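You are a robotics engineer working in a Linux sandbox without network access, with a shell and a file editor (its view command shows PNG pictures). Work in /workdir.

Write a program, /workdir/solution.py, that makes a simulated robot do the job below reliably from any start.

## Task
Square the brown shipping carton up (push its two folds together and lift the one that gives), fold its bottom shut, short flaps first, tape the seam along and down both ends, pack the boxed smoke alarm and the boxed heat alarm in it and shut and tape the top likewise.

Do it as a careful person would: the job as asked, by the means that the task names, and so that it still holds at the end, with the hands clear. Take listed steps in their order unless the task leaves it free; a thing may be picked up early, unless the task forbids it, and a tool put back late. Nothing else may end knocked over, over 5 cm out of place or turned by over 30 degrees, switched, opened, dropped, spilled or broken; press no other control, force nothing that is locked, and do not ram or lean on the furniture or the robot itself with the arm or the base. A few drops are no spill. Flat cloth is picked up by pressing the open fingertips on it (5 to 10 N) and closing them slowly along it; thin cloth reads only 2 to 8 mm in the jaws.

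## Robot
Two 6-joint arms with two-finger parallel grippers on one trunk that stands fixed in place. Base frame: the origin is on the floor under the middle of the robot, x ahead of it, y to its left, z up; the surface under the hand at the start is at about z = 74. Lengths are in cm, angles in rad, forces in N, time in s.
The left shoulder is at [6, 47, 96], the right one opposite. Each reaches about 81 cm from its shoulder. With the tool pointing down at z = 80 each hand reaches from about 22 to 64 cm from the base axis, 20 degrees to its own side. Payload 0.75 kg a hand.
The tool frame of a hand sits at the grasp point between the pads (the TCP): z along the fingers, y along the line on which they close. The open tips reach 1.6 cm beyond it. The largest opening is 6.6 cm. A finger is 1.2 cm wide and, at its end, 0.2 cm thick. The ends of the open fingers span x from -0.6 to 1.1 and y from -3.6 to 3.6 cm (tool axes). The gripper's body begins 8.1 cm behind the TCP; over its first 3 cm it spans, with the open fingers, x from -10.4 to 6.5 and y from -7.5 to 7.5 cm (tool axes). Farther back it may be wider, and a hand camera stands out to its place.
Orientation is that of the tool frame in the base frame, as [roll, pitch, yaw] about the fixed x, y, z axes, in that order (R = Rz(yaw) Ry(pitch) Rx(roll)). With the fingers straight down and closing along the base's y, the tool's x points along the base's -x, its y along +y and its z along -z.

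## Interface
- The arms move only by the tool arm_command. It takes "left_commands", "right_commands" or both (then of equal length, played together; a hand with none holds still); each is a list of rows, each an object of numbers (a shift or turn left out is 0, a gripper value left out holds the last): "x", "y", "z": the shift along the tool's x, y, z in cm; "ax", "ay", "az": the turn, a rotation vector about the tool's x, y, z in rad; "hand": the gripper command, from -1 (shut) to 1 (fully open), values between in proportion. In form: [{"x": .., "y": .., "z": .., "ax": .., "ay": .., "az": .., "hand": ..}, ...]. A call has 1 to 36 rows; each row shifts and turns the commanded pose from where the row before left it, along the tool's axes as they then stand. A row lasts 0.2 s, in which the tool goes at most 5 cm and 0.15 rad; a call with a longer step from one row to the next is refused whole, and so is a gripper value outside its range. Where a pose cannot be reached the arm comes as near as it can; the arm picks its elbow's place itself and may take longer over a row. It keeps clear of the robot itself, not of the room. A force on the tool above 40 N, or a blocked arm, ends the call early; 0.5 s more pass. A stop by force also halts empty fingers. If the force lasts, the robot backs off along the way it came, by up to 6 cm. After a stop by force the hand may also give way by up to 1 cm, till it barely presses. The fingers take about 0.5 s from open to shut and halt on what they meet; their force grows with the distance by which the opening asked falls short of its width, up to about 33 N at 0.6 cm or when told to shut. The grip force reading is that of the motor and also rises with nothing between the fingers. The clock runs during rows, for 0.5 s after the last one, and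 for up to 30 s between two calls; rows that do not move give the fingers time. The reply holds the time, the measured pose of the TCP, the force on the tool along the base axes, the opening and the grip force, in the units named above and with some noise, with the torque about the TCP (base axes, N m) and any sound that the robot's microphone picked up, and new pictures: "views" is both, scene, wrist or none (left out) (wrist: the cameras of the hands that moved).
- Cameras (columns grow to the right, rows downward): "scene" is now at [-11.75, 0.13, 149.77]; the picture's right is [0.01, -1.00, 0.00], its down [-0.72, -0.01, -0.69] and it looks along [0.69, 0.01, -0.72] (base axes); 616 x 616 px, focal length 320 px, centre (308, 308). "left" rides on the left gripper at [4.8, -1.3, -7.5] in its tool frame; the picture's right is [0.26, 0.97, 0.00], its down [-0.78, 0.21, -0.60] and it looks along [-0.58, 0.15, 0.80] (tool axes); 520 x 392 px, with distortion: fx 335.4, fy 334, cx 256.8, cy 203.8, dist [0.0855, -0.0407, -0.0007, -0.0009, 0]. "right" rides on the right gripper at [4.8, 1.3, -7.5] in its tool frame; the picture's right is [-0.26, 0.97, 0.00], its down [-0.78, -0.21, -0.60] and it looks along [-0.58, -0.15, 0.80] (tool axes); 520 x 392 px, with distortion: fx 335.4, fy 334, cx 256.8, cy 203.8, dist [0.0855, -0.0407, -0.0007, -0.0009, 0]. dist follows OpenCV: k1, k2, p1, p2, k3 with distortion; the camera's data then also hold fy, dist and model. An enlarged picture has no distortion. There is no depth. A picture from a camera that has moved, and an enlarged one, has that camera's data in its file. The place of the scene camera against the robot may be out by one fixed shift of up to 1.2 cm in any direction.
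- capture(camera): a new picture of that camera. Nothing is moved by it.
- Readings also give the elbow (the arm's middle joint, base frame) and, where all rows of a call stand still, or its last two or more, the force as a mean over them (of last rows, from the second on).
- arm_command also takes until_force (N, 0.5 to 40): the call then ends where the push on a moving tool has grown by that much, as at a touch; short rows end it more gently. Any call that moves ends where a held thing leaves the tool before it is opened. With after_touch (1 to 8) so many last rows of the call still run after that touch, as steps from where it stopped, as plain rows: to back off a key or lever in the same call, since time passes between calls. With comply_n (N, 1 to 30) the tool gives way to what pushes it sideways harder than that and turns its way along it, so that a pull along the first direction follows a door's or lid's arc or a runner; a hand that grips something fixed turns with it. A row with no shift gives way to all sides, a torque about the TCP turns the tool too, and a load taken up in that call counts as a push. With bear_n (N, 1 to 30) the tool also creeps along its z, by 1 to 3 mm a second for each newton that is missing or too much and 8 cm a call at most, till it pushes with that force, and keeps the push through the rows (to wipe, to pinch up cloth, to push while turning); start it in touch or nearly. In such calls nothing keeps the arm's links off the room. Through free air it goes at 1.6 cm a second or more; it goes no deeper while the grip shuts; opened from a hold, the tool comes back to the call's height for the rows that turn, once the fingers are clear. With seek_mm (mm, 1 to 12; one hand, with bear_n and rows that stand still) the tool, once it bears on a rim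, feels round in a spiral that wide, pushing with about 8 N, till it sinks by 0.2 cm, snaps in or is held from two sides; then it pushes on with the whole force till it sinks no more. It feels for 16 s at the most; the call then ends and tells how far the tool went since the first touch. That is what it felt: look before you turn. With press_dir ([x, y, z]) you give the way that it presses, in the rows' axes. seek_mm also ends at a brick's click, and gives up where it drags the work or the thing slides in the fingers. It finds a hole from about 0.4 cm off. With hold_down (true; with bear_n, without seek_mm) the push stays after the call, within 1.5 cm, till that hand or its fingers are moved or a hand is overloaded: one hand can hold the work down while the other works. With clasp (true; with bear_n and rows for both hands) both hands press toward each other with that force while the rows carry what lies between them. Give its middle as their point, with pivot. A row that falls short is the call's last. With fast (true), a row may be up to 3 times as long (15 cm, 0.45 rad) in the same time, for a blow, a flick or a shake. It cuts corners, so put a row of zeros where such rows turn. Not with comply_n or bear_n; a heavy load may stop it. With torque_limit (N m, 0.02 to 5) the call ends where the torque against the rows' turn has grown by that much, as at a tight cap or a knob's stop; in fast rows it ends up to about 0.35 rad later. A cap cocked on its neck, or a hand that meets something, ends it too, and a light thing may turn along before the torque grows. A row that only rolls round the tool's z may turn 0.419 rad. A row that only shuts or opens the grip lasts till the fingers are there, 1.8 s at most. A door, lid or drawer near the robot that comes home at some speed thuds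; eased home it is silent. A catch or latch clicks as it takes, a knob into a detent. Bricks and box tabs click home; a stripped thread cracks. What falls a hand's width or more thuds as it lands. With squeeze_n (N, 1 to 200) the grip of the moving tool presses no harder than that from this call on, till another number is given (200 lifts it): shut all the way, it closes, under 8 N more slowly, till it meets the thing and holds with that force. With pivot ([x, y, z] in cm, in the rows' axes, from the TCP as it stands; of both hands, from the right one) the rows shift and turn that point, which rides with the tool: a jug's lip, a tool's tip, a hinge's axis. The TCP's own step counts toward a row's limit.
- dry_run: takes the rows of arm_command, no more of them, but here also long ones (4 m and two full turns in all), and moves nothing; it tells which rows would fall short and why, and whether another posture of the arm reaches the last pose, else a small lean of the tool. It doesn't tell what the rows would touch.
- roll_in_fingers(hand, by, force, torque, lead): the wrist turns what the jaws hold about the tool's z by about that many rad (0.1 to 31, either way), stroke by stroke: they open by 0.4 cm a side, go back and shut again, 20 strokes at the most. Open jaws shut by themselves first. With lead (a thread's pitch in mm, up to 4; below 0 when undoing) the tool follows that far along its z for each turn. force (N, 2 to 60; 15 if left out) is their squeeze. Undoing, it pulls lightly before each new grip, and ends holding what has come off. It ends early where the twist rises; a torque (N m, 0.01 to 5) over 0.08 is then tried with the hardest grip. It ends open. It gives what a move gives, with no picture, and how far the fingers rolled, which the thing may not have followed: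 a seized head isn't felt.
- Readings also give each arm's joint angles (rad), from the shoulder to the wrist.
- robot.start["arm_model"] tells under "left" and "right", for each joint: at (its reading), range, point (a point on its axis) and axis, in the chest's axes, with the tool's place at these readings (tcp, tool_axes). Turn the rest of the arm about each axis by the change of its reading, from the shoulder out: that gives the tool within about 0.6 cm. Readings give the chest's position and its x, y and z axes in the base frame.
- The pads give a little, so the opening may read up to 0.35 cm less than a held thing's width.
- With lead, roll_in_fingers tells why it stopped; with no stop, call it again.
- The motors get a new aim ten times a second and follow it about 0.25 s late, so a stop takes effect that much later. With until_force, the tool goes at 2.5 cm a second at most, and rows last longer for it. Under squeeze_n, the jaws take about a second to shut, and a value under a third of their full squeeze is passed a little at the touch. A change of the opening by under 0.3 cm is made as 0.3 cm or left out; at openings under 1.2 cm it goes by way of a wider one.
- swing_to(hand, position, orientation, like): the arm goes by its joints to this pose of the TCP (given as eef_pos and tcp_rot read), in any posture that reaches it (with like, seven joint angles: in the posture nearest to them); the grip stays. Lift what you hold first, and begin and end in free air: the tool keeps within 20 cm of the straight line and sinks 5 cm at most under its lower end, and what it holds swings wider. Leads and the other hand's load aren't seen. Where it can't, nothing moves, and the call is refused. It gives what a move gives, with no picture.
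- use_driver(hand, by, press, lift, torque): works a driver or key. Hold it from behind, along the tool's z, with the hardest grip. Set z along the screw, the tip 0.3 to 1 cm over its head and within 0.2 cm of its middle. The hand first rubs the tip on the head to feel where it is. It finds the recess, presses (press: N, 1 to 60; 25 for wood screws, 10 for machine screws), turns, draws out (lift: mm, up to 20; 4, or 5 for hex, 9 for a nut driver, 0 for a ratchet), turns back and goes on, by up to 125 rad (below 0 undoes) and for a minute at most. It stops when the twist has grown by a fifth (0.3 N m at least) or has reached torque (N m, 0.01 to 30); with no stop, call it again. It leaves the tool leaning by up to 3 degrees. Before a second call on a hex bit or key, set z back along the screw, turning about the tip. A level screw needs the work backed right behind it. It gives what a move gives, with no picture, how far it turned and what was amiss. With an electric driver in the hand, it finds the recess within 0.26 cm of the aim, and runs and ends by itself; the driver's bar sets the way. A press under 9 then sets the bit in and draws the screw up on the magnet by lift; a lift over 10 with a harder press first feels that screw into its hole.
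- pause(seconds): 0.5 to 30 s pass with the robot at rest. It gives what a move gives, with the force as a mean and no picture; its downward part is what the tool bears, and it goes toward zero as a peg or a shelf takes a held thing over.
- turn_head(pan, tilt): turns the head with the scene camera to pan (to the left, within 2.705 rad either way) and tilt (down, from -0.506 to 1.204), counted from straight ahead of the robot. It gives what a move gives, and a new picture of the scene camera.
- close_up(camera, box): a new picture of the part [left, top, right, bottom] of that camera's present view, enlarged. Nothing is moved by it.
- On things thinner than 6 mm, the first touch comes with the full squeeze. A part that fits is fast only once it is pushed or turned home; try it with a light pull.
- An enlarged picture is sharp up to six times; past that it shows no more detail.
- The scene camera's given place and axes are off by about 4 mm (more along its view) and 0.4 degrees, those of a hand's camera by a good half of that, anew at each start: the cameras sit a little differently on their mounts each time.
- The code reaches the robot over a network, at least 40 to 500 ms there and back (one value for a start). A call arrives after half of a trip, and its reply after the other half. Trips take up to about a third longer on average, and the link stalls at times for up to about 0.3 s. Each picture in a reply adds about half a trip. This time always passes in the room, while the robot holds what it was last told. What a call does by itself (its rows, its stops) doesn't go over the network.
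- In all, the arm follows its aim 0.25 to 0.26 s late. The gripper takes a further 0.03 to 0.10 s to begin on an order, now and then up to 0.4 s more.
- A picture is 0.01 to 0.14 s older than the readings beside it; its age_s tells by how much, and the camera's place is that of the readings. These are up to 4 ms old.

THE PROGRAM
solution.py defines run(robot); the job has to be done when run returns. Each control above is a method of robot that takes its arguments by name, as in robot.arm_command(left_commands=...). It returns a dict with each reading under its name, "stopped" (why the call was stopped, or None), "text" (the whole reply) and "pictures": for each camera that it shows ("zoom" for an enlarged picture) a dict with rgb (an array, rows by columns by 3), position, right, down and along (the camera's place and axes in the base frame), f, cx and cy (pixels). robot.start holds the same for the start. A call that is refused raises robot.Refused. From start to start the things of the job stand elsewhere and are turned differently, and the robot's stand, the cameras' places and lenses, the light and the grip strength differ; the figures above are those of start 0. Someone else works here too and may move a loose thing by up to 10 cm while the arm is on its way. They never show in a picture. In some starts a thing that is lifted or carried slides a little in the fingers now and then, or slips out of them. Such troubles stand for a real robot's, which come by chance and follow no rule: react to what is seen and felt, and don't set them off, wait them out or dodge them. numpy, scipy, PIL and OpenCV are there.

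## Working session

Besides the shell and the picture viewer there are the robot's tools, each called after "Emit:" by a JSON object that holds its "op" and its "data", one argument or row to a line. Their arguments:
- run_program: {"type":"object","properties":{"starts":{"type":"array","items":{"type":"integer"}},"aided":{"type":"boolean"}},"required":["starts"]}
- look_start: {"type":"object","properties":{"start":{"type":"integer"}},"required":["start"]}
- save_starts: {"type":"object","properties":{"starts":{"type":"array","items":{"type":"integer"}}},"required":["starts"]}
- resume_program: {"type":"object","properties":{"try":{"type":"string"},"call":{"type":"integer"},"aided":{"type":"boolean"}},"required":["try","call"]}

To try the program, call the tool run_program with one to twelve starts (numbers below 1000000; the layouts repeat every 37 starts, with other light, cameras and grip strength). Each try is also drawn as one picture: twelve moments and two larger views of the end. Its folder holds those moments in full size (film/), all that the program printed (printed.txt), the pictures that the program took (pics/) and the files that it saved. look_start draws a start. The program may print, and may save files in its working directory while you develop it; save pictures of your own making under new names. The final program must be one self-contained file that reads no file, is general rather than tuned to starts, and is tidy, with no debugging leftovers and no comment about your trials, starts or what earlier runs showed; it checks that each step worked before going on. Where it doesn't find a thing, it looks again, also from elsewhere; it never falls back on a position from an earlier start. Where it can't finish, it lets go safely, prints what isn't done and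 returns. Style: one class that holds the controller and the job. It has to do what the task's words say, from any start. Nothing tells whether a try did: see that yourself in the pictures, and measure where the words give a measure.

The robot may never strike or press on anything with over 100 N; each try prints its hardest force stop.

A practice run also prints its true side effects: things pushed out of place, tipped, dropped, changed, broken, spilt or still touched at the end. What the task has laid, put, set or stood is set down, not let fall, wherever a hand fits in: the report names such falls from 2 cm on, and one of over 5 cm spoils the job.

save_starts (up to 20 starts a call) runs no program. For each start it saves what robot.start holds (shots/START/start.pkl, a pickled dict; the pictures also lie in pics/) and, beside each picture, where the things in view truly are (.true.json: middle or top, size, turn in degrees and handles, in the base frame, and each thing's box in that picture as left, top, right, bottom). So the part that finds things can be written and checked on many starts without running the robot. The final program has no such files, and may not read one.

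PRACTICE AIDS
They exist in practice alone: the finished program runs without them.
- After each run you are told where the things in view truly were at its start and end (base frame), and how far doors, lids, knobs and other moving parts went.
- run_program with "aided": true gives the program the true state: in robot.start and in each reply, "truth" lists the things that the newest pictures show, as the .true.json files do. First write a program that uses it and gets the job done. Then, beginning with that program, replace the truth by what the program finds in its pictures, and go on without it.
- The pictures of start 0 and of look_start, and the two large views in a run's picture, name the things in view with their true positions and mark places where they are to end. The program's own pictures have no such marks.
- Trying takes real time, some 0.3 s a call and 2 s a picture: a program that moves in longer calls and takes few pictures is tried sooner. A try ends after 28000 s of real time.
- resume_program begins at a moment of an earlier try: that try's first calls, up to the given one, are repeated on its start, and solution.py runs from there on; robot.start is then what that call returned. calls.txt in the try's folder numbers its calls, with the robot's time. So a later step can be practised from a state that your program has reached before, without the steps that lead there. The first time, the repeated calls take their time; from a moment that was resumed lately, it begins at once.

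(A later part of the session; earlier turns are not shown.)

```bash
cd /workdir && cat src/a_head.py src/b_things.py src/c_motion.py
```

```text
"""Erects a flat shipping carton, tapes its bottom, packs two boxed alarms and tapes its top.

Lengths are in cm, forces in N and angles in degrees, except for joint angles (rad).
A carton's frame has y along the seam, z up, and its origin in the middle of the
opening that faces up, level with the hinges of the short flaps.
"""
import re
from contextlib import suppress
from functools import partial
from itertools import cycle, product
from typing import NamedTuple, Optional

import cv2
import numpy as np
from scipy.optimize import least_squares, minimize
from scipy.spatial.transform import Rotation

SIDE = {"left": 1, "right": -1}
OTHER = {"left": "right", "right": "left"}
UP = np.array([0.0, 0.0, 1.0])
DOWN = np.diag([-1.0, 1.0, -1.0])  # fingers down, closing along y


class Trouble(Exception):
    """A step of the job did not work."""


def vec(*values):
    return np.array(values, float)


def unit(v):
    return v / np.linalg.norm(v)


def turn(rotvec):
    return Rotation.from_rotvec(rotvec).as_matrix()


def rotvec(rot):
    return Rotation.from_matrix(rot).as_rotvec()


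def rx(angle):
    return turn([np.radians(angle), 0, 0])


def ry(angle):
    return turn([0, np.radians(angle), 0])


def rz(angle):
    return turn([0, 0, np.radians(angle)])


def sin(angle):
    return np.sin(np.radians(angle))


def cos(angle):
    return np.cos(np.radians(angle))


def wrap(angle, period=360):
    return (angle + period / 2) % period - period / 2


class Place(NamedTuple):
    """An upright frame."""
    origin: np.ndarray
    yaw: float

    @property
    def rot(self):
        return rz(self.yaw)

    def at(self, x, y, z):
        return self.origin + self.rot @ vec(x, y, z)

    def local(self, point):
        return (point - self.origin) @ self.rot

    def raised(self, height):
        return Place(self.origin + height * UP, self.yaw)

    def level(self, z):
        return self.raised(z - self.origin[2])

    def toward(self, other, share):
        return Place(self.origin + share * (other.origin - self.origin),
                     self.yaw + share * (other.yaw - self.yaw))

    def distance(self, other):
        return np.linalg.norm((other.origin - self.origin)[:2])


class Frame(NamedTuple):
    """The frame of a thing that need not be upright."""
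    origin: np.ndarray
    rot: np.ndarray

    @classmethod
    def held(cls, pose, grasp):
        """From the pose of the tool, and from its pose in the thing's frame."""
        rot = pose.rot @ grasp.rot.T
        return cls(pose.pos - rot @ grasp.pos, rot)

    def local(self, point):
        return (point - self.origin) @ self.rot


# ---------------------------------------------------------------------------- the arms

SHOULDER = {"left": vec(6, 47, 96), "right": vec(6, -47, 96)}
JOINT_SIGN = {"left": vec(-1, 1, 1, -1, 1, -1), "right": np.ones(6)}
JOINT_LOW = vec(-3.054, -1.815, 0.035, -3.054, 0.1, -3.054)  # the wrist bends one way only
JOINT_HIGH = vec(3.054, 1.221, 3.106, 3.054, 2.199, 3.054)
UPPER_ARM, FOREARM, HAND = vec(5.96, 0, 30), 30.0, 19.98
STIFFNESS = vec(74, 270, 280, 74, 160, 11)  # N m / rad
FRICTION = vec(2.8, 0.6, 7.1, 3.8, 4.5, 2.6) / 1000  # rad by which a moving joint trails
SHOULDER_FRICTION = 0.029  # more of it, per metre that the hand reaches out
SAG = 9.2  # weight of the hand that the controller does not make up for
OPEN = 6.6


def forward(hand, q):
    """TCP position, tool axes and Jacobian (m, rad) at the joint angles q."""
    upper = turn([0, 0, q[0]]) @ turn([0, q[1], 0])
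    lower = upper @ turn([0, q[2], 0])
    rolled = lower @ turn([0, 0, q[3]])
    rot = rolled @ turn([0, q[4], 0]) @ turn([0, 0, q[5]])
    elbow = SHOULDER[hand] + upper @ UPPER_ARM
    wrist = elbow + FOREARM * lower[:, 2]
    tcp = wrist + HAND * rot[:, 2]
    axes = np.array([UP, upper[:, 1], upper[:, 1], lower[:, 2], rolled[:, 1], rot[:, 2]])
    pivots = np.array([SHOULDER[hand]] * 2 + [elbow] + [wrist] * 3)
    return tcp, rot, np.vstack([np.cross(axes, tcp - pivots).T / 100, axes.T])


def inverse(hand, pos, rot):
    """Joint angles for a pose; out of reach, the arm is stretched toward it."""
    wrist = pos - HAND * rot[:, 2] - SHOULDER[hand]
    upper, offset = np.linalg.norm(UPPER_ARM), np.arctan2(UPPER_ARM[0], UPPER_ARM[2])
    bend = np.arccos(np.clip((wrist @ wrist - upper ** 2 - FOREARM ** 2) / (2 * upper * FOREARM), -1, 1))
    waist = np.arctan2(wrist[1], wrist[0])
    shoulder = (np.arctan2(np.hypot(*wrist[:2]), wrist[2]) - offset
                - np.arctan2(FOREARM * np.sin(bend), upper + FOREARM * np.cos(bend)))
    rest = (turn([0, 0, waist]) @ turn([0, shoulder + bend + offset, 0])).T @ rot
    return vec(waist, shoulder, bend + offset, np.arctan2(rest[1, 2], rest[0, 2]),
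               np.arccos(np.clip(rest[2, 2], -1, 1)), np.arctan2(rest[2, 1], -rest[2, 0]))


class Aim(NamedTuple):
    """A pose of the TCP, the opening, and the force and torque (N m) to exert there."""
    pos: np.ndarray
    rot: np.ndarray
    jaw: Optional[float] = None
    wrench: np.ndarray = np.zeros(6)

    @classmethod
    def touching(cls, point, rot, tip, jaw=None, force=(0, 0, 0)):
        """Puts the tool's point `tip` at `point` and pushes there with `force`."""
        lever = rot @ tip
        return cls(point - lever, rot, jaw, np.r_[force, np.cross(lever, force) / 100])

    def shifted(self, shift):
        return self._replace(pos=self.pos + shift)

    def slack(self):
        return self._replace(wrench=np.zeros(6))

    def toward(self, other, share):
        return Aim(self.pos + share * (other.pos - self.pos),
                   self.rot @ turn(share * rotvec(self.rot.T @ other.rot)), other.jaw,
                   self.wrench + share * (other.wrench - self.wrench))

    def steps_to(self, other, shift, angle):
        """How many rows it takes to the other aim, with the push changing gently, too."""
        return max(1, int(np.ceil(max(np.linalg.norm(other.pos - self.pos) / shift,
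                                      np.linalg.norm(rotvec(self.rot.T @ other.rot)) / angle,
                                      np.linalg.norm((other.wrench - self.wrench)[:3]) / 4))))


def offset_pose(hand, pose, offset):
    """Where the tool is if the joints stand that far from those of the pose."""
    return Aim(*forward(hand, inverse(hand, pose.pos, pose.rot) + offset)[:2])


def joint_margin(hand, aims):
    """How far (rad) the arm keeps from its limits and from being stretched along these aims."""
    q = np.array([inverse(hand, aim.pos, aim.rot) for aim in aims])
    if len(q) > 1 and np.abs(np.diff(q, axis=0)).max() > np.pi:
        return -1.0
    return min((q - JOINT_LOW).min(), (JOINT_HIGH - q).min(), q[:, 2].min() - 0.3)


def hand_outline(jaw):
    """Points on the outside of the gripper, in its tool frame."""
    points = []
    for share in np.linspace(0, 1, 5):
        half, thick, z = 0.6 + 2.3 * share, 0.2 + 2.5 * share, 1.6 - 6.2 * share
        points += [(x * half, y * (jaw / 2 + t), z) for x in (-1, 1) for y in (-1, 1) for t in (0, thick)]
    for xs, ys, zs in (((-2, 2), (-7.5, -4, 0, 4, 7.5), (-7.3, -9.8)), ((2, 6.3), (-2.5, 2.5), (-6.8, -9)),
                       ((-11.5, -8, -4), (-2.7, 2.7), (-9.7, -13.8)), ((-4, 3), (-3.5, 3.5), (-16, -23))):
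        points += [(x, y, z) for x in xs for y in ys for z in zs]
    return np.array(points, float)


def leaning(hand, lean, roll=0, forward_lean=0):
    """Tool axes that lean toward the hand's own side; at roll 0 they close along x, camera below."""
    side = SIDE[hand]
    return ry(forward_lean) @ rx(-side * lean) @ rz(-side * (90 + roll)) @ DOWN


HOME = {hand: Aim(vec(30, side * 40, 112), leaning(hand, 20, -60)) for hand, side in SIDE.items()}

# ---------------------------------------------------------------------------- the things

TABLE, DECK, DECK_EDGE = 74.0, 83.3, 18.3  # the deck is the plate that carries the arms
BOARD = 0.35
LENGTH, WIDTH, HEIGHT, FLAP = 24.0, 17.0, 12.6, 8.6  # of the carton, inside
END, FLANK = LENGTH / 2 + BOARD, WIDTH / 2 + BOARD  # outer faces, from its middle
FLAT = LENGTH + WIDTH
TUBE = HEIGHT + 2 * FLAP - 0.2
AJAR = 4  # the least angle of the short walls that tells an opened carton from a flat one
HINGES = {"bottom": TABLE + 20.85, "top": TABLE + 12.43}  # of the short flaps, with that end up
CLASPS = {"bottom": (TABLE + TUBE / 2, 0, OPEN), "top": (TABLE + 9.3, -90, 4.4)}  # z, pitch and opening of the hands
WORK, TAPING = Place(vec(37.5, -5, TABLE), 0), Place(vec(37.5, -14.5, TABLE), 49)  # where both arms get at it
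BOX, BAND = vec(10.4, 5.2, 10.4), 2.2  # the narrow faces are coloured, and a band at the top of the broad ones
SLOTS = vec(-6, -3, DECK), vec(7, -3, DECK)  # where the boxes wait
TIPPING = (3.4, 2.6), (2.5, 6.5), (1.5, 9.7), (1.5, 8.5), (-1, 8.3)  # the way of the fingers that stand a fallen box up
BOX_WEIGHT, GUN_WEIGHT = 1.7, 4.0
BOXES = {"smoke alarm": "red", "heat alarm": "blue"}

# The gun's frame: x from the handle to the roller, z along the roller; it travels toward -y.
GUN_MIDDLE, GUN_ROLLER = vec(0, 0, 2.9), vec(14.3, -5.15, 2.95)
ROLLER, TAIL = 1.05, -4.7  # its radius, and its height at the ends of a strip
HANDLE = 2.2  # as the jaws read it
GUN_GIVE = 0.2  # cm by which the roller yields to each newton, unseen by the joints
GUN_GRASP = Aim(vec(-4.2, -1.69, 2.7), ry(-45) @ DOWN @ rz(180))
GUN_SAG = 8  # by which it turns in the pads, until its handle lies against the palm

TIP = vec(0, 0, 1.6)
UPPER_CORNER, LOWER_CORNER = vec(-0.6, 0, 1.6), vec(0.6, 0, 1.6)  # of a leaning hand's tips


def clearance(points, place, size):
    """Distance of points from a cuboid that stands on `place`."""
    outside = np.abs(place.local(points) - size[2] / 2 * UP) - size / 2
    return (np.linalg.norm(np.maximum(outside, 0), axis=1) + np.minimum(outside.max(axis=1), 0)).min()


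class CartonPacker:
    """The controller of both arms, and the job."""

    def __init__(self, robot):
        self.robot = robot
        self.reply = robot.start
        self.aim, self.commanded, self.loaded, self.heading, self.trim = {}, {}, {}, {}, {}
        self.jaw = {hand: None for hand in SIDE}
        self.correction = np.zeros(6)  # of the scene camera: a shift and a turn
        self.offset = {hand: np.zeros(6) for hand in SIDE}  # of the joints, from what they read
        self.table_tint = np.zeros(3)
        self.overview = None
        self.gripping, self.put_back = None, None  # the hand that has a box or the gun, and how to be rid of it
        self.seen = {}  # the shape and place of each thing when it was last found
        self.carton = None
        self.astray = None  # a box that was reached for and not set down
        self.bands = dict.fromkeys(BOXES, BAND)  # none shows at the top of a box that stands on a side
        self.gun_home, self.gun_grasp = None, GUN_GRASP
        self.rises = cycle((0.78, 0.68, 0.86, 0.6))  # heights at which to try the right fold
        self.heard = []
        self.taped = set()  # the ends that have had a whole strip
        for hand in SIDE:
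            self.restart_from(hand, self.reading(hand))

    # ------------------------------------------------------------------------ motion

    def reading(self, hand):
        rot = Rotation.from_euler("xyz", self.reply[hand + "_tcp_rot"]).as_matrix()
        return Aim(np.array(self.reply[hand + "_eef_pos"], float), rot)

    def measured(self, hand):
        return offset_pose(hand, self.reading(hand), self.offset[hand])

    def tool_point(self, hand, tip):
        pose = self.measured(hand)
        return pose.pos + pose.rot @ tip

    def miss(self, hand):
        """How far the hand reads off its aim."""
        return self.measured(hand).pos - self.aim[hand].pos

    def opening(self, hand):
        return self.reply[hand + "_gripper_width"]

    def restart_from(self, hand, pose):
        self.commanded[hand], self.aim[hand] = pose, offset_pose(hand, pose, self.offset[hand])
        self.loaded[hand] = inverse(hand, pose.pos, pose.rot) + self.offset[hand]
        self.heading[hand], self.trim[hand] = np.zeros(6), np.zeros(6)

    def command_for(self, hand, aim):
        """The pose to command so that the soft, sticky joints come to rest at the aim."""
        q = inverse(hand, aim.pos, aim.rot)
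        pos, rot, jacobian = forward(hand, q)
        if np.linalg.norm(pos - aim.pos) > 1.5:
            raise Trouble(f"the {hand} hand cannot reach {aim.pos.round()}")
        lever = jacobian.T @ np.r_[UP, np.cross(-0.1 * rot[:, 2], UP)]
        loaded = q + (jacobian.T @ aim.wrench + SAG * lever) / STIFFNESS
        self.heading[hand] = np.clip(self.heading[hand] + (loaded - self.loaded[hand]) / 0.002, -1, 1)
        self.loaded[hand] = loaded
        friction = FRICTION + SHOULDER_FRICTION * abs(lever[1]) * np.eye(6)[1]
        q = loaded + friction * self.heading[hand] + self.trim[hand] - self.offset[hand]
        low = JOINT_LOW + vec(0, 0, 0.22, 0, -0.1, 0)
        return Aim(*forward(hand, np.clip(q, low + 0.01, JOINT_HIGH - 0.01))[:2], aim.jaw)

    def play(self, steps):
        """Runs one row per aim; `steps` has a list of equal length for each moving hand."""
        hands = list(steps)
        poses, sources = [[self.commanded[hand] for hand in hands]], []
        for index, aims in enumerate(zip(*steps.values())):
            before, after = poses[-1], [self.command_for(hand, aim) for hand, aim in zip(hands, aims)]
            parts = max(a.steps_to(b, 4.9, 0.145) for a, b in zip(before, after))
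            poses += [[a.toward(b, (i + 1) / parts) for a, b in zip(before, after)] for i in range(parts)]
            sources += [index] * parts
        for first in range(0, len(sources), 36):
            chunk = poses[first:first + 37]
            self.reply = self.robot.arm_command(**{
                hand + "_commands": [self.row(hand, a[i], b[i]) for a, b in zip(chunk, chunk[1:])]
                for i, hand in enumerate(hands)})
            self.heard += re.findall("rip|snap", "".join(re.findall("heard:.*", self.reply["text"])))
            if self.reply["stopped"] or "out of reach" in self.reply["text"]:
                row = re.search(r"row (\d+)", self.reply["stopped"] or "")
                done = sources[min(first + int(row.group(1)), len(sources) - 1)] if row else 0
                rest = {hand: aims[done:] for hand, aims in steps.items()}
                return self.after_stop(rest)
            self.commanded.update(zip(hands, chunk[-1]))
        self.aim.update({hand: aims[-1] for hand, aims in steps.items()})

    def after_stop(self, rest):
        """Goes on if the jaws merely lost touch with something that they were pushing."""
        reason, aims = self.reply["stopped"], dict(self.aim)
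        for hand in SIDE if reason else rest:
            self.restart_from(hand, self.reading(hand))
            self.jaw[hand] = None
        if not reason or "left the tool" not in reason:
            raise Trouble(reason or "a pose was out of reach")
        if self.gripping and f"({self.gripping} hand)" in reason:
            self.gripping = None
            raise Trouble("a thing slipped out of the fingers")
        count = len(next(iter(rest.values())))
        self.play({hand: rest.get(hand, [aims[hand]] * count) for hand in SIDE})

    def row(self, hand, before, after):
        values = np.r_[(after.pos - before.pos) @ before.rot, rotvec(before.rot.T @ after.rot)]
        row = dict(zip(("x", "y", "z", "ax", "ay", "az"), values.tolist()))
        if after.jaw is not None and after.jaw != self.jaw[hand]:
            self.jaw[hand] = after.jaw
            row["hand"] = 2 * after.jaw / OPEN - 1
        return row

    def move(self, speed=3.0, **ways):
        """Takes hands in straight lines, side by side, through an aim or a list of aims each."""
        ways = {hand: [self.aim[hand]] + (way if isinstance(way, list) else [way]) for hand, way in ways.items()}
        steps = {hand: [] for hand in ways}
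        for leg in range(1, min(map(len, ways.values()))):
            count = max(way[leg - 1].steps_to(way[leg], speed, 0.04 + 0.03 * speed) for way in ways.values())
            for hand, way in ways.items():
                steps[hand] += [way[leg - 1].toward(way[leg], (i + 1) / count) for i in range(count)]
        self.play(steps)

    def move_both(self, pairs, speed=3.0):
        self.move(speed, **{hand: [pair[hand] for pair in pairs] for hand in pairs[0]})

    def travel(self, **goals):
        """Takes hands by their joints to far poses, never lower than the line from start to goal."""
        ends = {hand: [inverse(hand, aim.pos, aim.rot) for aim in (self.aim[hand], goal)]
                for hand, goal in goals.items()}
        count = 2 + int(max((np.abs(b - a) * vec(15, 13, 11, 8, 8, 7.5)).max() for a, b in ends.values()))
        outline, shares, steps = hand_outline(OPEN), np.linspace(0, 1, count + 1), {}
        for hand, (start, end) in ends.items():
            poses = [forward(hand, start + share * (end - start))[:2] for share in shares]
            lows = np.array([pos[2] + (outline @ rot[2]).min() for pos, rot in poses])
            lifts = np.maximum(lows[0] + shares * (lows[-1] - lows[0]) - lows, 0)
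            steps[hand] = [self.aim[hand].toward(goals[hand], share)._replace(pos=pos + lift * UP, rot=rot)
                           for share, (pos, rot), lift in zip(shares, poses, lifts)][1:]
        self.play(steps)

    def settle(self, *hands, tolerance=0.15, tries=3):
        """Trims the commands until hands in free air read what they are aimed at."""
        for _ in range(tries):
            off = [hand for hand in hands if np.linalg.norm(self.miss(hand)) > tolerance]
            if not off:
                return
            for hand in off:
                aim, pose = self.aim[hand], self.measured(hand)
                error = inverse(hand, aim.pos, aim.rot) - inverse(hand, pose.pos, pose.rot)
                self.trim[hand] = np.clip(self.trim[hand] + 0.8 * error, -0.04, 0.04)
                self.heading[hand] = np.where(np.abs(error) > 0.0015, np.sign(error), self.heading[hand])
            self.play({hand: [self.aim[hand]] for hand in off})

    def felt(self, hand):
        """The force on the hand beyond the one it is aimed to exert, judged by how its joints are bent."""
        aim, pose = self.aim[hand], self.measured(hand)
        q = inverse(hand, pose.pos, pose.rot)
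        bent = q - inverse(hand, aim.pos, aim.rot)
        return np.linalg.lstsq(forward(hand, q)[2][:3].T / STIFFNESS[:, None], bent, rcond=None)[0]

    def touch_down(self, *hands):
        """Lowers hands until both their motors and their lag tell of a touch, and aims them at where they rest."""
        def rests(hand):
            force = self.reply[hand + "_force"][2]
            return force > friction.setdefault(hand, force) + 2.5 and (self.felt(hand)[2] > 5 or self.miss(hand)[2] > 0.45)

        free, friction = hands, {}
        for _ in range(18):
            self.move(0.11, **{hand: self.aim[hand].shifted(-0.2 * UP) for hand in free})
            self.note("q down", *[np.r_[self.tool_point(hand, TIP)[2], self.miss(hand)[2], self.felt(hand)[2], self.reply[hand + "_force"][2]] for hand in hands])
            free = [hand for hand in free if not rests(hand)]
            if not free:
                self.aim.update({hand: self.aim[hand].shifted(self.miss(hand)[2] * UP) for hand in hands})
                return
        raise Trouble("a hand found nothing to rest on")

    def grip(self, hand, width, put_back):
        self.play({hand: [self.aim[hand]._replace(jaw=0)] * 3})
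        if abs(self.opening(hand) - width) > 0.6:
            raise Trouble(f"the {hand} hand missed what it was to take")
        self.gripping, self.put_back = hand, put_back

    def release(self, hand, jaw=OPEN):
        self.gripping = None
        self.play({hand: [self.aim[hand]._replace(jaw=jaw)] * 3})

    def lift(self, height, *hands):
        """Takes the push off and then raises hands straight up from where they are."""
        relaxed = {hand: self.aim[hand].slack()._replace(pos=self.measured(hand).pos) for hand in hands}
        self.move(2.0, **{hand: [aim, aim.shifted(height * UP)] for hand, aim in relaxed.items()})

    def drag(self, name, start, goal, contacts, hover):
        """Slides a thing under open fingertips; `contacts` has each hand's point and axes in the thing's frame."""
        def pressing(place, heights, press=0.0):
            aims = {}
            for (hand, (spot, rot)), height in zip(contacts.items(), np.broadcast_to(heights, len(contacts))):
                pull = 0.4 * unit(goal.at(*spot) - start.at(*spot) + 0.01)
                aims[hand] = Aim.touching(place.at(*spot) + height * UP, place.rot @ rot, LOWER_CORNER, OPEN,
                                          press * (pull - UP))
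            return aims

        self.travel(**pressing(start, 14))
        self.move(**pressing(start, hover))
        self.settle(*contacts)
        self.confirm(name)
        self.move(0.5, **pressing(start, 0.6))
        self.touch_down(*contacts)
        levels = [min(self.aim[hand].pos[2] - aim.pos[2], 0.1) for hand, aim in pressing(start, 0).items()]
        self.move_both([pressing(start.toward(goal, share), levels, 9) for share in np.linspace(0, 1, 5)], 1.2)
        self.lift(16, *contacts)
        self.go_home(*contacts)

    def clasp(self, name, clasping, way, squeeze):
        """Carries a thing between both hands; `clasping` gives their aims for a stage of the way, a gap and a push."""
        def raised(stage, gap, height):
            return {hand: aim.shifted(height * UP) for hand, aim in clasping(stage, gap).items()}

        first, last = way[0], way[-1]
        self.travel(**raised(first, 5, 16))
        self.move(2.0, **clasping(first, 3))
        self.settle(*SIDE)
        self.confirm(name)
        self.move_both([clasping(first)] + [clasping(stage, 0, squeeze) for stage in way], 1.2)
        self.note("clasped")
        self.move_both([clasping(last), clasping(last, 3)], 1.0)
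        self.move(**raised(last, 6, 16))
        self.go_home(*SIDE)

    def swing(self, hand, pose):
        """Takes a hand in free air to a pose by the robot's own means, after which its command is known exactly."""
        joints = np.insert(inverse(hand, pose.pos, pose.rot) * JOINT_SIGN[hand], 2, 0)
        self.reply = self.robot.swing_to(hand=hand, position=pose.pos.tolist(), like=joints.tolist(),
                                         orientation=Rotation.from_matrix(pose.rot).as_euler("xyz").tolist())
        self.restart_from(hand, pose)

    def go_home(self, *hands):
        for hand in hands:
            self.trim[hand] = np.zeros(6)
        self.travel(**{hand: HOME[hand] for hand in hands})

    def retreat(self, hand):
        """Lets go of whatever a hand touches and takes it out of the way."""
        pose = self.measured(hand)._replace(jaw=min(self.opening(hand) + 2.5, OPEN))
        back = -3 * pose.rot[:, 2]
        for shift in (0.3 * UP, back, back + max(106 - pose.pos[2], 0) * UP):
            with suppress(Trouble):
                self.move(2.0, **{hand: [pose.shifted(shift)] * 2})
        try:
            self.go_home(hand)
        except Trouble:
            self.swing(hand, HOME[hand])

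    def clear_hands(self):
        """Puts back what is held and takes both hands out of the way."""
        holder = self.gripping
        if holder and self.opening(holder) > 1:
            pose = self.measured(holder)
            for height in (5, max(116 - pose.pos[2], 5)):
                with suppress(Trouble):
                    self.move(2.0, **{holder: pose.shifted(height * UP)})
            self.retreat(OTHER[holder])
            with suppress(Trouble):
                self.put_back()
        self.gripping = None
        for hand in SIDE:
            if np.linalg.norm(self.measured(hand).pos - HOME[hand].pos) > 3:
                self.retreat(hand)

    def persist(self, action, *args, tries=4):
        """Does something that begins by looking, and begins it again if it goes wrong."""
        for _ in range(tries - 1):
            try:
                return action(*args)
            except Trouble as trouble:
                self.note("retry", action.__name__, trouble, loud=True)
                self.clear_hands()
        return action(*args)
```

```bash
cd /workdir && cat src/b_vision.py src/d_see.py
```

```text
# ---------------------------------------------------------------------------- seeing
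# A shape is a function of the camera's place in the thing's own frame. It gives, for each
# colour, the convex solids of that colour as sets of points.

def cuboid(xs, ys, zs):
    return np.array(list(product(xs, ys, zs)), float)


SHUT_FINGERS = np.vstack([cuboid((-0.35, 0.35), (-0.1, 0.1), [1.6]), cuboid((-1.5, 1.5), (-1.35, 1.35), [-1.5])])

BOX_SPOTS = np.vstack([cuboid(range(-14, 18, 2), range(-24, 24, 2), [DECK]),
                       cuboid(range(20, 72, 2), range(-44, 42, 2), [TABLE])])

SEEN_TIP = vec(0, 0, 1.25)  # where a picture shows them to end
CAMERA_PLAY = vec(0.8, 0.8, 0.8, 0.006, 0.006, 0.006)  # how far the camera may be off (cm, rad) ...
JOINT_PLAY = np.radians([0.5, 0.3, 0.4, 2, 2, 2])  # ... and the joints
# Where the fingertips are shown: x, distance to either side, z, lean and forward lean.
POSTURES = ((28, 30, 102, 0, 10), (26, 14, 94, 0, 25), (34, 12, 96, 0, 15), (36, 6, 92, 45, -5),
            (38, 8, 94, 50, -15), (26, 6, 98, 60, 20), (26, 26, 102, 60, 25), (38, 28, 92, 40, 35),
            (36, 30, 94, 35, -20), (26, 30, 102, 25, -10))


def box_shape(colour, band):
    x, y, z = BOX / vec(2, 2, 1)

    def shape(eye):
        sides = [cuboid([end], (-y, y), (0, z)) for end in (-x, x) if eye[0] / end > 1]
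        return {colour: [cuboid((-x, x), (-y, y), (z - band, z))] + sides}
    return shape


def fallen_box_shape(colour):
    """A box on one of its broad faces, its top toward y."""
    x, z, y = BOX / vec(2, 1, 2)

    def shape(eye):
        sides = [cuboid([end], (-y, y), (0, z)) for end in (-x, x) if eye[0] / end > 1]
        sides += [cuboid((-x, x), [end], (0, z)) for end in (-y, y) if eye[1] / end > 1]
        return {colour: [cuboid((-x, x), (y - BAND, y), [z])] + sides, "white": [cuboid((-x, x), (-y, y - BAND), [z])]}
    return shape


def cylinder(x, y, radius, zs):
    return np.array([(x + radius * cos(a), y + radius * sin(a), z) for z in zs for a in range(0, 360, 15)])


def gun_shape(eye):
    handle = np.array([(x, -1.69 + 1.2 * cos(a), 2.9 + 1.8 * sin(a)) for x in (-15.35, -2.2) for a in range(0, 360, 30)])
    roll, roller = cylinder(3.8, 0.92, 5.35, (0.55, 5.35)), cylinder(*GUN_ROLLER[:2], 1.1, (0.55, 5.35))
    edge_on = abs(unit(eye)[2]) < 0.3
    return {"red": [handle], "roll": [np.vstack([roll, roller]) if edge_on else roll]}


def tube_shape(eye, angle):
    """The carton lying on a long wall, its short walls at that angle; flat, it has its middle at the origin."""
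    angle = np.clip(angle, 0, 135)
    wall, out = WIDTH * vec(cos(angle), sin(angle)), BOARD * vec(-sin(angle), cos(angle))
    left, right, lift = vec(0, BOARD), vec(LENGTH, BOARD), vec(0, BOARD)
    section = [left - lift, right - lift, right - out, right + wall - out,
               right + wall + lift, left + wall + lift, left + wall + out, left + out]
    return {"card": [np.array([(x, FLAT / 2 - across, z) for across, z in section for x in (-TUBE / 2, TUBE / 2)])]}


def carton_shape(eye, bend, hinges):
    """The standing carton, its upper long flaps bent inward by that angle."""
    bend = np.clip(bend, -25, 90)
    rim = FLANK - FLAP * sin(bend)
    return {"card": [np.vstack([cuboid((-FLANK, FLANK), (-END, END), (TABLE - hinges, 1.2 * BOARD)),
                                cuboid((-rim, rim), (BOARD - END, END - BOARD), [BOARD + FLAP * cos(bend)])])]}


def tints(rgb):
    """Brightness, redness and yellowness of each pixel; shadows change only the first."""
    red, green, blue = cv2.split(np.log(cv2.GaussianBlur(rgb.astype(np.float32), (0, 0), 0.9) + 4))
    return np.dstack([np.maximum(red, blue), red - green, green - blue])


class View:
    """A picture of the scene camera, whose place and axes are put right by `correction`."""

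    def __init__(self, picture, correction, table_tint=np.zeros(3)):
        self.picture, self.tint = picture, tints(picture["rgb"]) - table_tint.astype(np.float32)
        self.correct(correction)
        light, red, yellow = cv2.split(self.tint)
        grey = np.clip(-5 * (red + yellow + 0.1), 0, 1) * (red > -0.35)
        doubt = 1 - grey * np.clip(0.1 - light, 0.6, 0.9)  # grey may be the robot, in front of the thing
        deck = self.mask([cuboid((0, DECK_EDGE), (-70, 70), [DECK])], 0, light.shape[::-1])
        glare = np.where((light + table_tint[0] > np.log(230)) & (yellow < -0.12), 0.2, -1)

        def evidence(excess):
            excess = np.clip(excess, -1, 1)
            return np.where(excess < 0, excess * doubt, excess)

        is_red, is_tape = (red - 0.6 * yellow - 0.3) / 0.15, np.minimum(yellow - 0.22, red - 0.15) / 0.06
        is_card = np.minimum((red + 0.6 * yellow - 0.06) / 0.03, -is_red)
        self.evidence = {"card": np.where(deck, -0.1, evidence(is_card)),
                         "red": np.maximum(evidence(is_red), glare),
                         "blue": np.maximum(evidence((-red - 0.38) / 0.1), glare),
                         "white": np.minimum(2 * grey - 1, np.clip(5 * (light + 0.6), -1, 1)),
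                         "tape": evidence(is_tape),
                         "roll": evidence(np.maximum(is_red, is_tape)),
                         "dark": np.clip(np.minimum(-5 * (light + 0.95), 8 * (red + 0.4)), -1, 1)}

    def correct(self, correction):
        self.position = self.picture["position"] + correction[:3]
        self.axes = turn(correction[3:]) @ np.array([self.picture[axis] for axis in ("right", "down", "along")])

    def pixels(self, points):
        seen = (points - self.position) @ self.axes.T
        return self.picture["f"] * seen[..., :2] / seen[..., 2:] + vec(self.picture["cx"], self.picture["cy"])

    def scale(self, point):
        """Pixels to the centimetre at that point."""
        return self.picture["f"] / ((point - self.position) @ self.axes[2])

    def sample(self, layer, points):
        columns, rows = np.clip(self.pixels(points), 0, vec(*layer.shape[1::-1]) - 1).astype(int).T
        return layer[rows, columns]

    def mask(self, solids, corner, size):
        mask = np.zeros(size[::-1], np.uint8)
        for solid in solids:
            outline = cv2.convexHull(np.round(16 * (self.pixels(solid) - corner - 0.5)).astype(np.int32))
            cv2.fillConvexPoly(mask, outline, 1, shift=4)
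        return mask

    def cover(self, shape, place, *form):
        """The evidence within a shape's outline, in square centimetres and as a share of it."""
        total, area, rot = 0.0, 1.0, place.rot
        for colour, solids in shape(place.local(self.position), *form).items():
            layer, solids = self.evidence[colour], [place.origin + solid @ rot.T for solid in solids]
            pixels = self.pixels(np.vstack(solids))
            low = np.clip(pixels.min(axis=0).astype(int) - 1, 0, np.array(layer.shape[::-1]) - 1)
            high = np.clip(pixels.max(axis=0).astype(int) + 2, low + 1, layer.shape[::-1])
            mask = self.mask(solids, low, high - low)
            total += float((layer[low[1]:high[1], low[0]:high[0]] * mask).sum())
            area += cv2.countNonZero(mask)
        return total / self.scale(place.origin) ** 2, total / area

    def climb(self, shape, posed, count):
        """The values near zero at which `posed` puts the shape over the most evidence."""
        values = np.zeros(count)
        for size in (2, -0.6, 0.3):
            simplex = values + size * np.eye(count + 1, count, -1)
            values = minimize(lambda values: -self.cover(shape, *posed(values))[0], values, method="Nelder-Mead",
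                              options={"initial_simplex": simplex, "xatol": 0.03, "fatol": 0.3}).x
        return values

    def fit(self, shape, guess, *form):
        """The best place near the guess and the best form, and their share of evidence."""
        def posed(values):
            return (Place(guess.at(*values[:2], 0), guess.yaw + 4 * values[2]), *(form + 4 * values[3:]))

        best = posed(self.climb(shape, posed, 3 + len(form)))
        return (*best, self.cover(shape, *best)[1])

    def fit_grasp(self, shape, pose, grasp):
        """How a thing sits between pads that close along its y, and the share of evidence."""
        def slid(values):
            return Aim(grasp.pos + vec(values[0], 0, values[1]), ry(3 * values[2]) @ grasp.rot)

        best = slid(self.climb(shape, lambda values: [Frame.held(pose, slid(values))], 3))
        return best, self.cover(shape, Frame.held(pose, best))[1]

    def search(self, shape, spots, yaws, forms):
        """The likeliest place and form of a shape whose first solid is over one of the spots."""
        guesses = []
        for form in forms:
            colour, solids = next(iter(shape(UP, *form).items()))
            middle = solids[0].mean(axis=0)
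            layer = cv2.dilate(self.evidence[colour], np.ones((5, 5)))
            guesses += [(Place(spot - rz(yaw) @ (middle * vec(1, 1, 0)), yaw), *form) for yaw in yaws
                        for spot in spots[self.sample(layer, spots + middle[2] * UP) > 0.5]]
        guesses = sorted(guesses, key=lambda guess: -self.cover(shape, *guess)[0])[:5]
        fits = [self.fit(shape, *guess)[:-1] for guess in guesses]
        return max(fits, key=lambda fit: self.cover(shape, *fit)[0], default=None)

    def fingertips(self, pose):
        """The pixel at which the tips of a hand's shut fingers are seen, and how clearly."""
        tip = pose.pos + pose.rot @ TIP
        radius, reach = (int(size * self.scale(tip)) for size in (1.6, 3.5))
        corner = self.pixels(tip).astype(int) - radius
        disc = cv2.circle(np.zeros((2 * radius + 1,) * 2, np.float32), (radius, radius), radius, 1, -1)
        fingers = self.mask([pose.pos + SHUT_FINGERS @ pose.rot.T], corner, disc.shape)
        template = disc * (fingers - fingers[disc > 0].mean()).astype(np.float32)
        window = cv2.getRectSubPix(self.evidence["dark"], (2 * (radius + reach) + 1,) * 2,
                                   tuple(map(float, corner + radius)))
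        _, match, _, found = cv2.minMaxLoc(cv2.matchTemplate(window, template, cv2.TM_CCORR))
        return self.pixels(tip) + found - reach, match / np.abs(template).sum()

    # ------------------------------------------------------------------------ looking

    def look(self, centre=None, size=0):
        """The scene, or so many centimetres all round a point of it."""
        if centre is None or self.overview is None:
            picture = self.robot.capture(camera="scene")["pictures"]["scene"]
            self.overview = View(picture, self.correction, self.table_tint)
        if centre is None:
            return self.overview
        limit = vec(*self.overview.tint.shape[1::-1])
        half = min(size * self.overview.scale(centre), limit.min() / 2)
        middle = np.clip(self.overview.pixels(centre), half, limit - half)
        box = np.r_[middle - half, middle + half].astype(int).tolist()
        return View(self.robot.close_up(camera="scene", box=box)["pictures"]["zoom"], self.correction, self.table_tint)

    def look_at(self, shape, place, *form):
        points = np.vstack(sum(shape(UP, *form).values(), []))
        low, high = points.min(axis=0), points.max(axis=0)
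        return self.look(place.at(*(low + high) / 2), np.linalg.norm(high - low) / 2 + 7)

    def face(self, pan=0.0, tilt=1.1):
        self.reply = self.robot.turn_head(pan=pan, tilt=tilt)
        self.overview = View(self.reply["pictures"]["scene"], self.correction, self.table_tint)

    def edge_on(self, hand, point, lean, forward_lean):
        """Shut fingertips at that point, turned so that the scene camera sees their sharp outline."""
        along = leaning(hand, lean, 0, forward_lean)[:, 2]
        closing = unit(np.cross(along, point - self.overview.position))
        return Aim.touching(point, np.column_stack([np.cross(closing, along), closing, along]), TIP, 0)

    def sight_fingertips(self):
        """Shows the fingertips to the scene camera in many postures; gives the clear sightings."""
        sightings = []
        for x, spread, z, *leans in POSTURES:
            middle = vec(x, -8, z)
            self.travel(**{hand: self.edge_on(hand, middle + vec(0, side * spread, 0), *leans)
                           for hand, side in SIDE.items()})
            view = self.look(middle, spread + 8)
            for hand in SIDE:
                pixel, match = view.fingertips(self.reading(hand))
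                self.note("tip", hand, self.tool_point(hand, TIP), (pixel - view.pixels(self.tool_point(hand, TIP))) / view.scale(middle), match)
                if match > 0.75:
                    sightings.append((hand, self.reading(hand), view, pixel))
        self.go_home(*SIDE)
        return sightings

    def calibrate(self):
        """Learns the table's colour, how the camera sits and how far the joints stand from what they read."""
        self.face()
        tint = self.overview.sample(self.overview.tint, cuboid(range(28, 54), range(-70, 10), [TABLE]))
        tint = tint[tint[:, 2] > 0.6 * np.percentile(tint[:, 2], 60)]
        self.table_tint = np.median(tint[tint[:, 1] < np.percentile(tint[:, 1], 20) + 0.03], axis=0)

        def misses(values):
            self.correction = values[:6] * CAMERA_PLAY
            self.offset = dict(zip(SIDE, values[6:].reshape(2, 6) * JOINT_PLAY))
            for hand, reading, view, pixel in sightings:
                view.correct(self.correction)
                pose = offset_pose(hand, reading, self.offset[hand])
                tip = pose.pos + pose.rot @ SEEN_TIP
                yield (view.pixels(tip) - pixel) / view.scale(tip)

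        def errors(values):
            spreads = np.ravel(list(misses(values))) / 0.12
            return np.r_[spreads / (1 + spreads ** 2 / 4) ** 0.25, values]

        sightings = []
        for _ in range(3):
            self.offset = {hand: np.zeros(6) for hand in SIDE}
            sightings += self.sight_fingertips()
            for limit in (1.0, 0.5, 0.5):
                values = least_squares(errors, np.zeros(18)).x
                sightings = [seen for seen, miss in zip(sightings, list(misses(values))) if np.hypot(*miss) < limit]
            self.note("calibrated", len(sightings), self.correction * np.repeat([1, 57.3], 3), *[57.3 * o for o in self.offset.values()], np.std(list(misses(values))))
            if all(sum(seen[0] == hand for seen in sightings) >= 7 for hand in SIDE):
                self.overview = None
                return
        raise Trouble("the fingertips were not seen clearly")

    def find(self, name, shape, spots, yaws, forms=((),), guess=None):
        """Looks for a thing where it is expected, then all over, then with the head turned; gives place and form."""
        for gaze in ((), (), (0.35, 0.95), (-0.45, 0.95)):
            if gaze:
                self.face(*gaze)
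            guess = guess or self.look().search(shape, spots, yaws, forms)
            *found, share = self.look_at(shape, *guess).fit(shape, *guess) if guess else [0]
            if gaze:
                self.face()
            self.note("seen", name, *found[:1], share, *found[1:])
            if share > 0.3 and found[0].distance(guess[0]) < 5:
                self.seen[name] = (lambda eye: shape(eye, *found[1:])), found[0]
                return found
            guess = None
        raise Trouble(f"the {name} was not found")

    def confirm(self, name):
        """Checks that a thing is where it was found, as far as the hands next to it let that be seen."""
        shape, place = self.seen[name]
        view = self.look_at(shape, place)
        best = view.fit(shape, place)[0]
        (area, share), (best_area, _) = view.cover(shape, place), view.cover(shape, best)
        self.note("still", place, best, area, best_area, share)
        leeway = 1.2 if name == "carton" else 0.5
        if share < 0.05 or best_area > min(1.1 * area + 2, area + 25) and best.distance(place) > leeway:
            raise Trouble(f"the {name} has been moved")

    def find_box(self, name):
        return self.find(name, box_shape(BOXES[name], self.bands[name]), BOX_SPOTS, range(0, 180, 30))[0]

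    def find_fallen(self, name):
        """The place of a box if it looks more as if it lay on a broad face than as if it stood."""
        def best(shape):
            guess = self.look().search(shape, BOX_SPOTS, range(0, 360, 30), [()])
            return self.look_at(shape, *guess).fit(shape, *guess) if guess else (None, 0)

        fallen, standing = fallen_box_shape(BOXES[name]), box_shape(BOXES[name], self.bands[name])
        place, share = best(fallen)
        self.note("fallen", name, place, share, best(standing)[1], loud=True)
        if share < max(best(standing)[1], 0.2):
            return None
        self.seen[name] = fallen, place
        return place

    def find_gun(self):
        spots = cuboid(range(20, 64, 2), range(-80, -28, 2), [TABLE])
        return self.find("tape gun", gun_shape, spots, range(-180, 180, 20))[0]

    def find_tube(self, guess=None):
        """The place of the lying carton, and the angle of its short walls."""
        spots = cuboid(range(24, 60, 4), range(-44, 24, 4), [TABLE])
        tube, angle = self.find("carton", tube_shape, spots, range(-45, 46, 15), [[2], [25], [55], [88]], guess)
        return tube, np.clip(angle, 0, 135)

    def find_carton(self, end, is_open=False):
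        """Notes where the carton stands with that end up; gives how far its upper long flaps are bent in."""
        spots = cuboid(range(22, 60, 3), range(-36, 20, 3), [HINGES[end]])
        shape, bend = partial(carton_shape, hinges=HINGES[end]), 0 if is_open else 62
        place = self.carton.level(HINGES[end])
        self.carton, bend = self.find("carton", shape, spots, place.yaw + np.arange(-45, 46, 15), [[bend]], (place, bend))
        return bend
```

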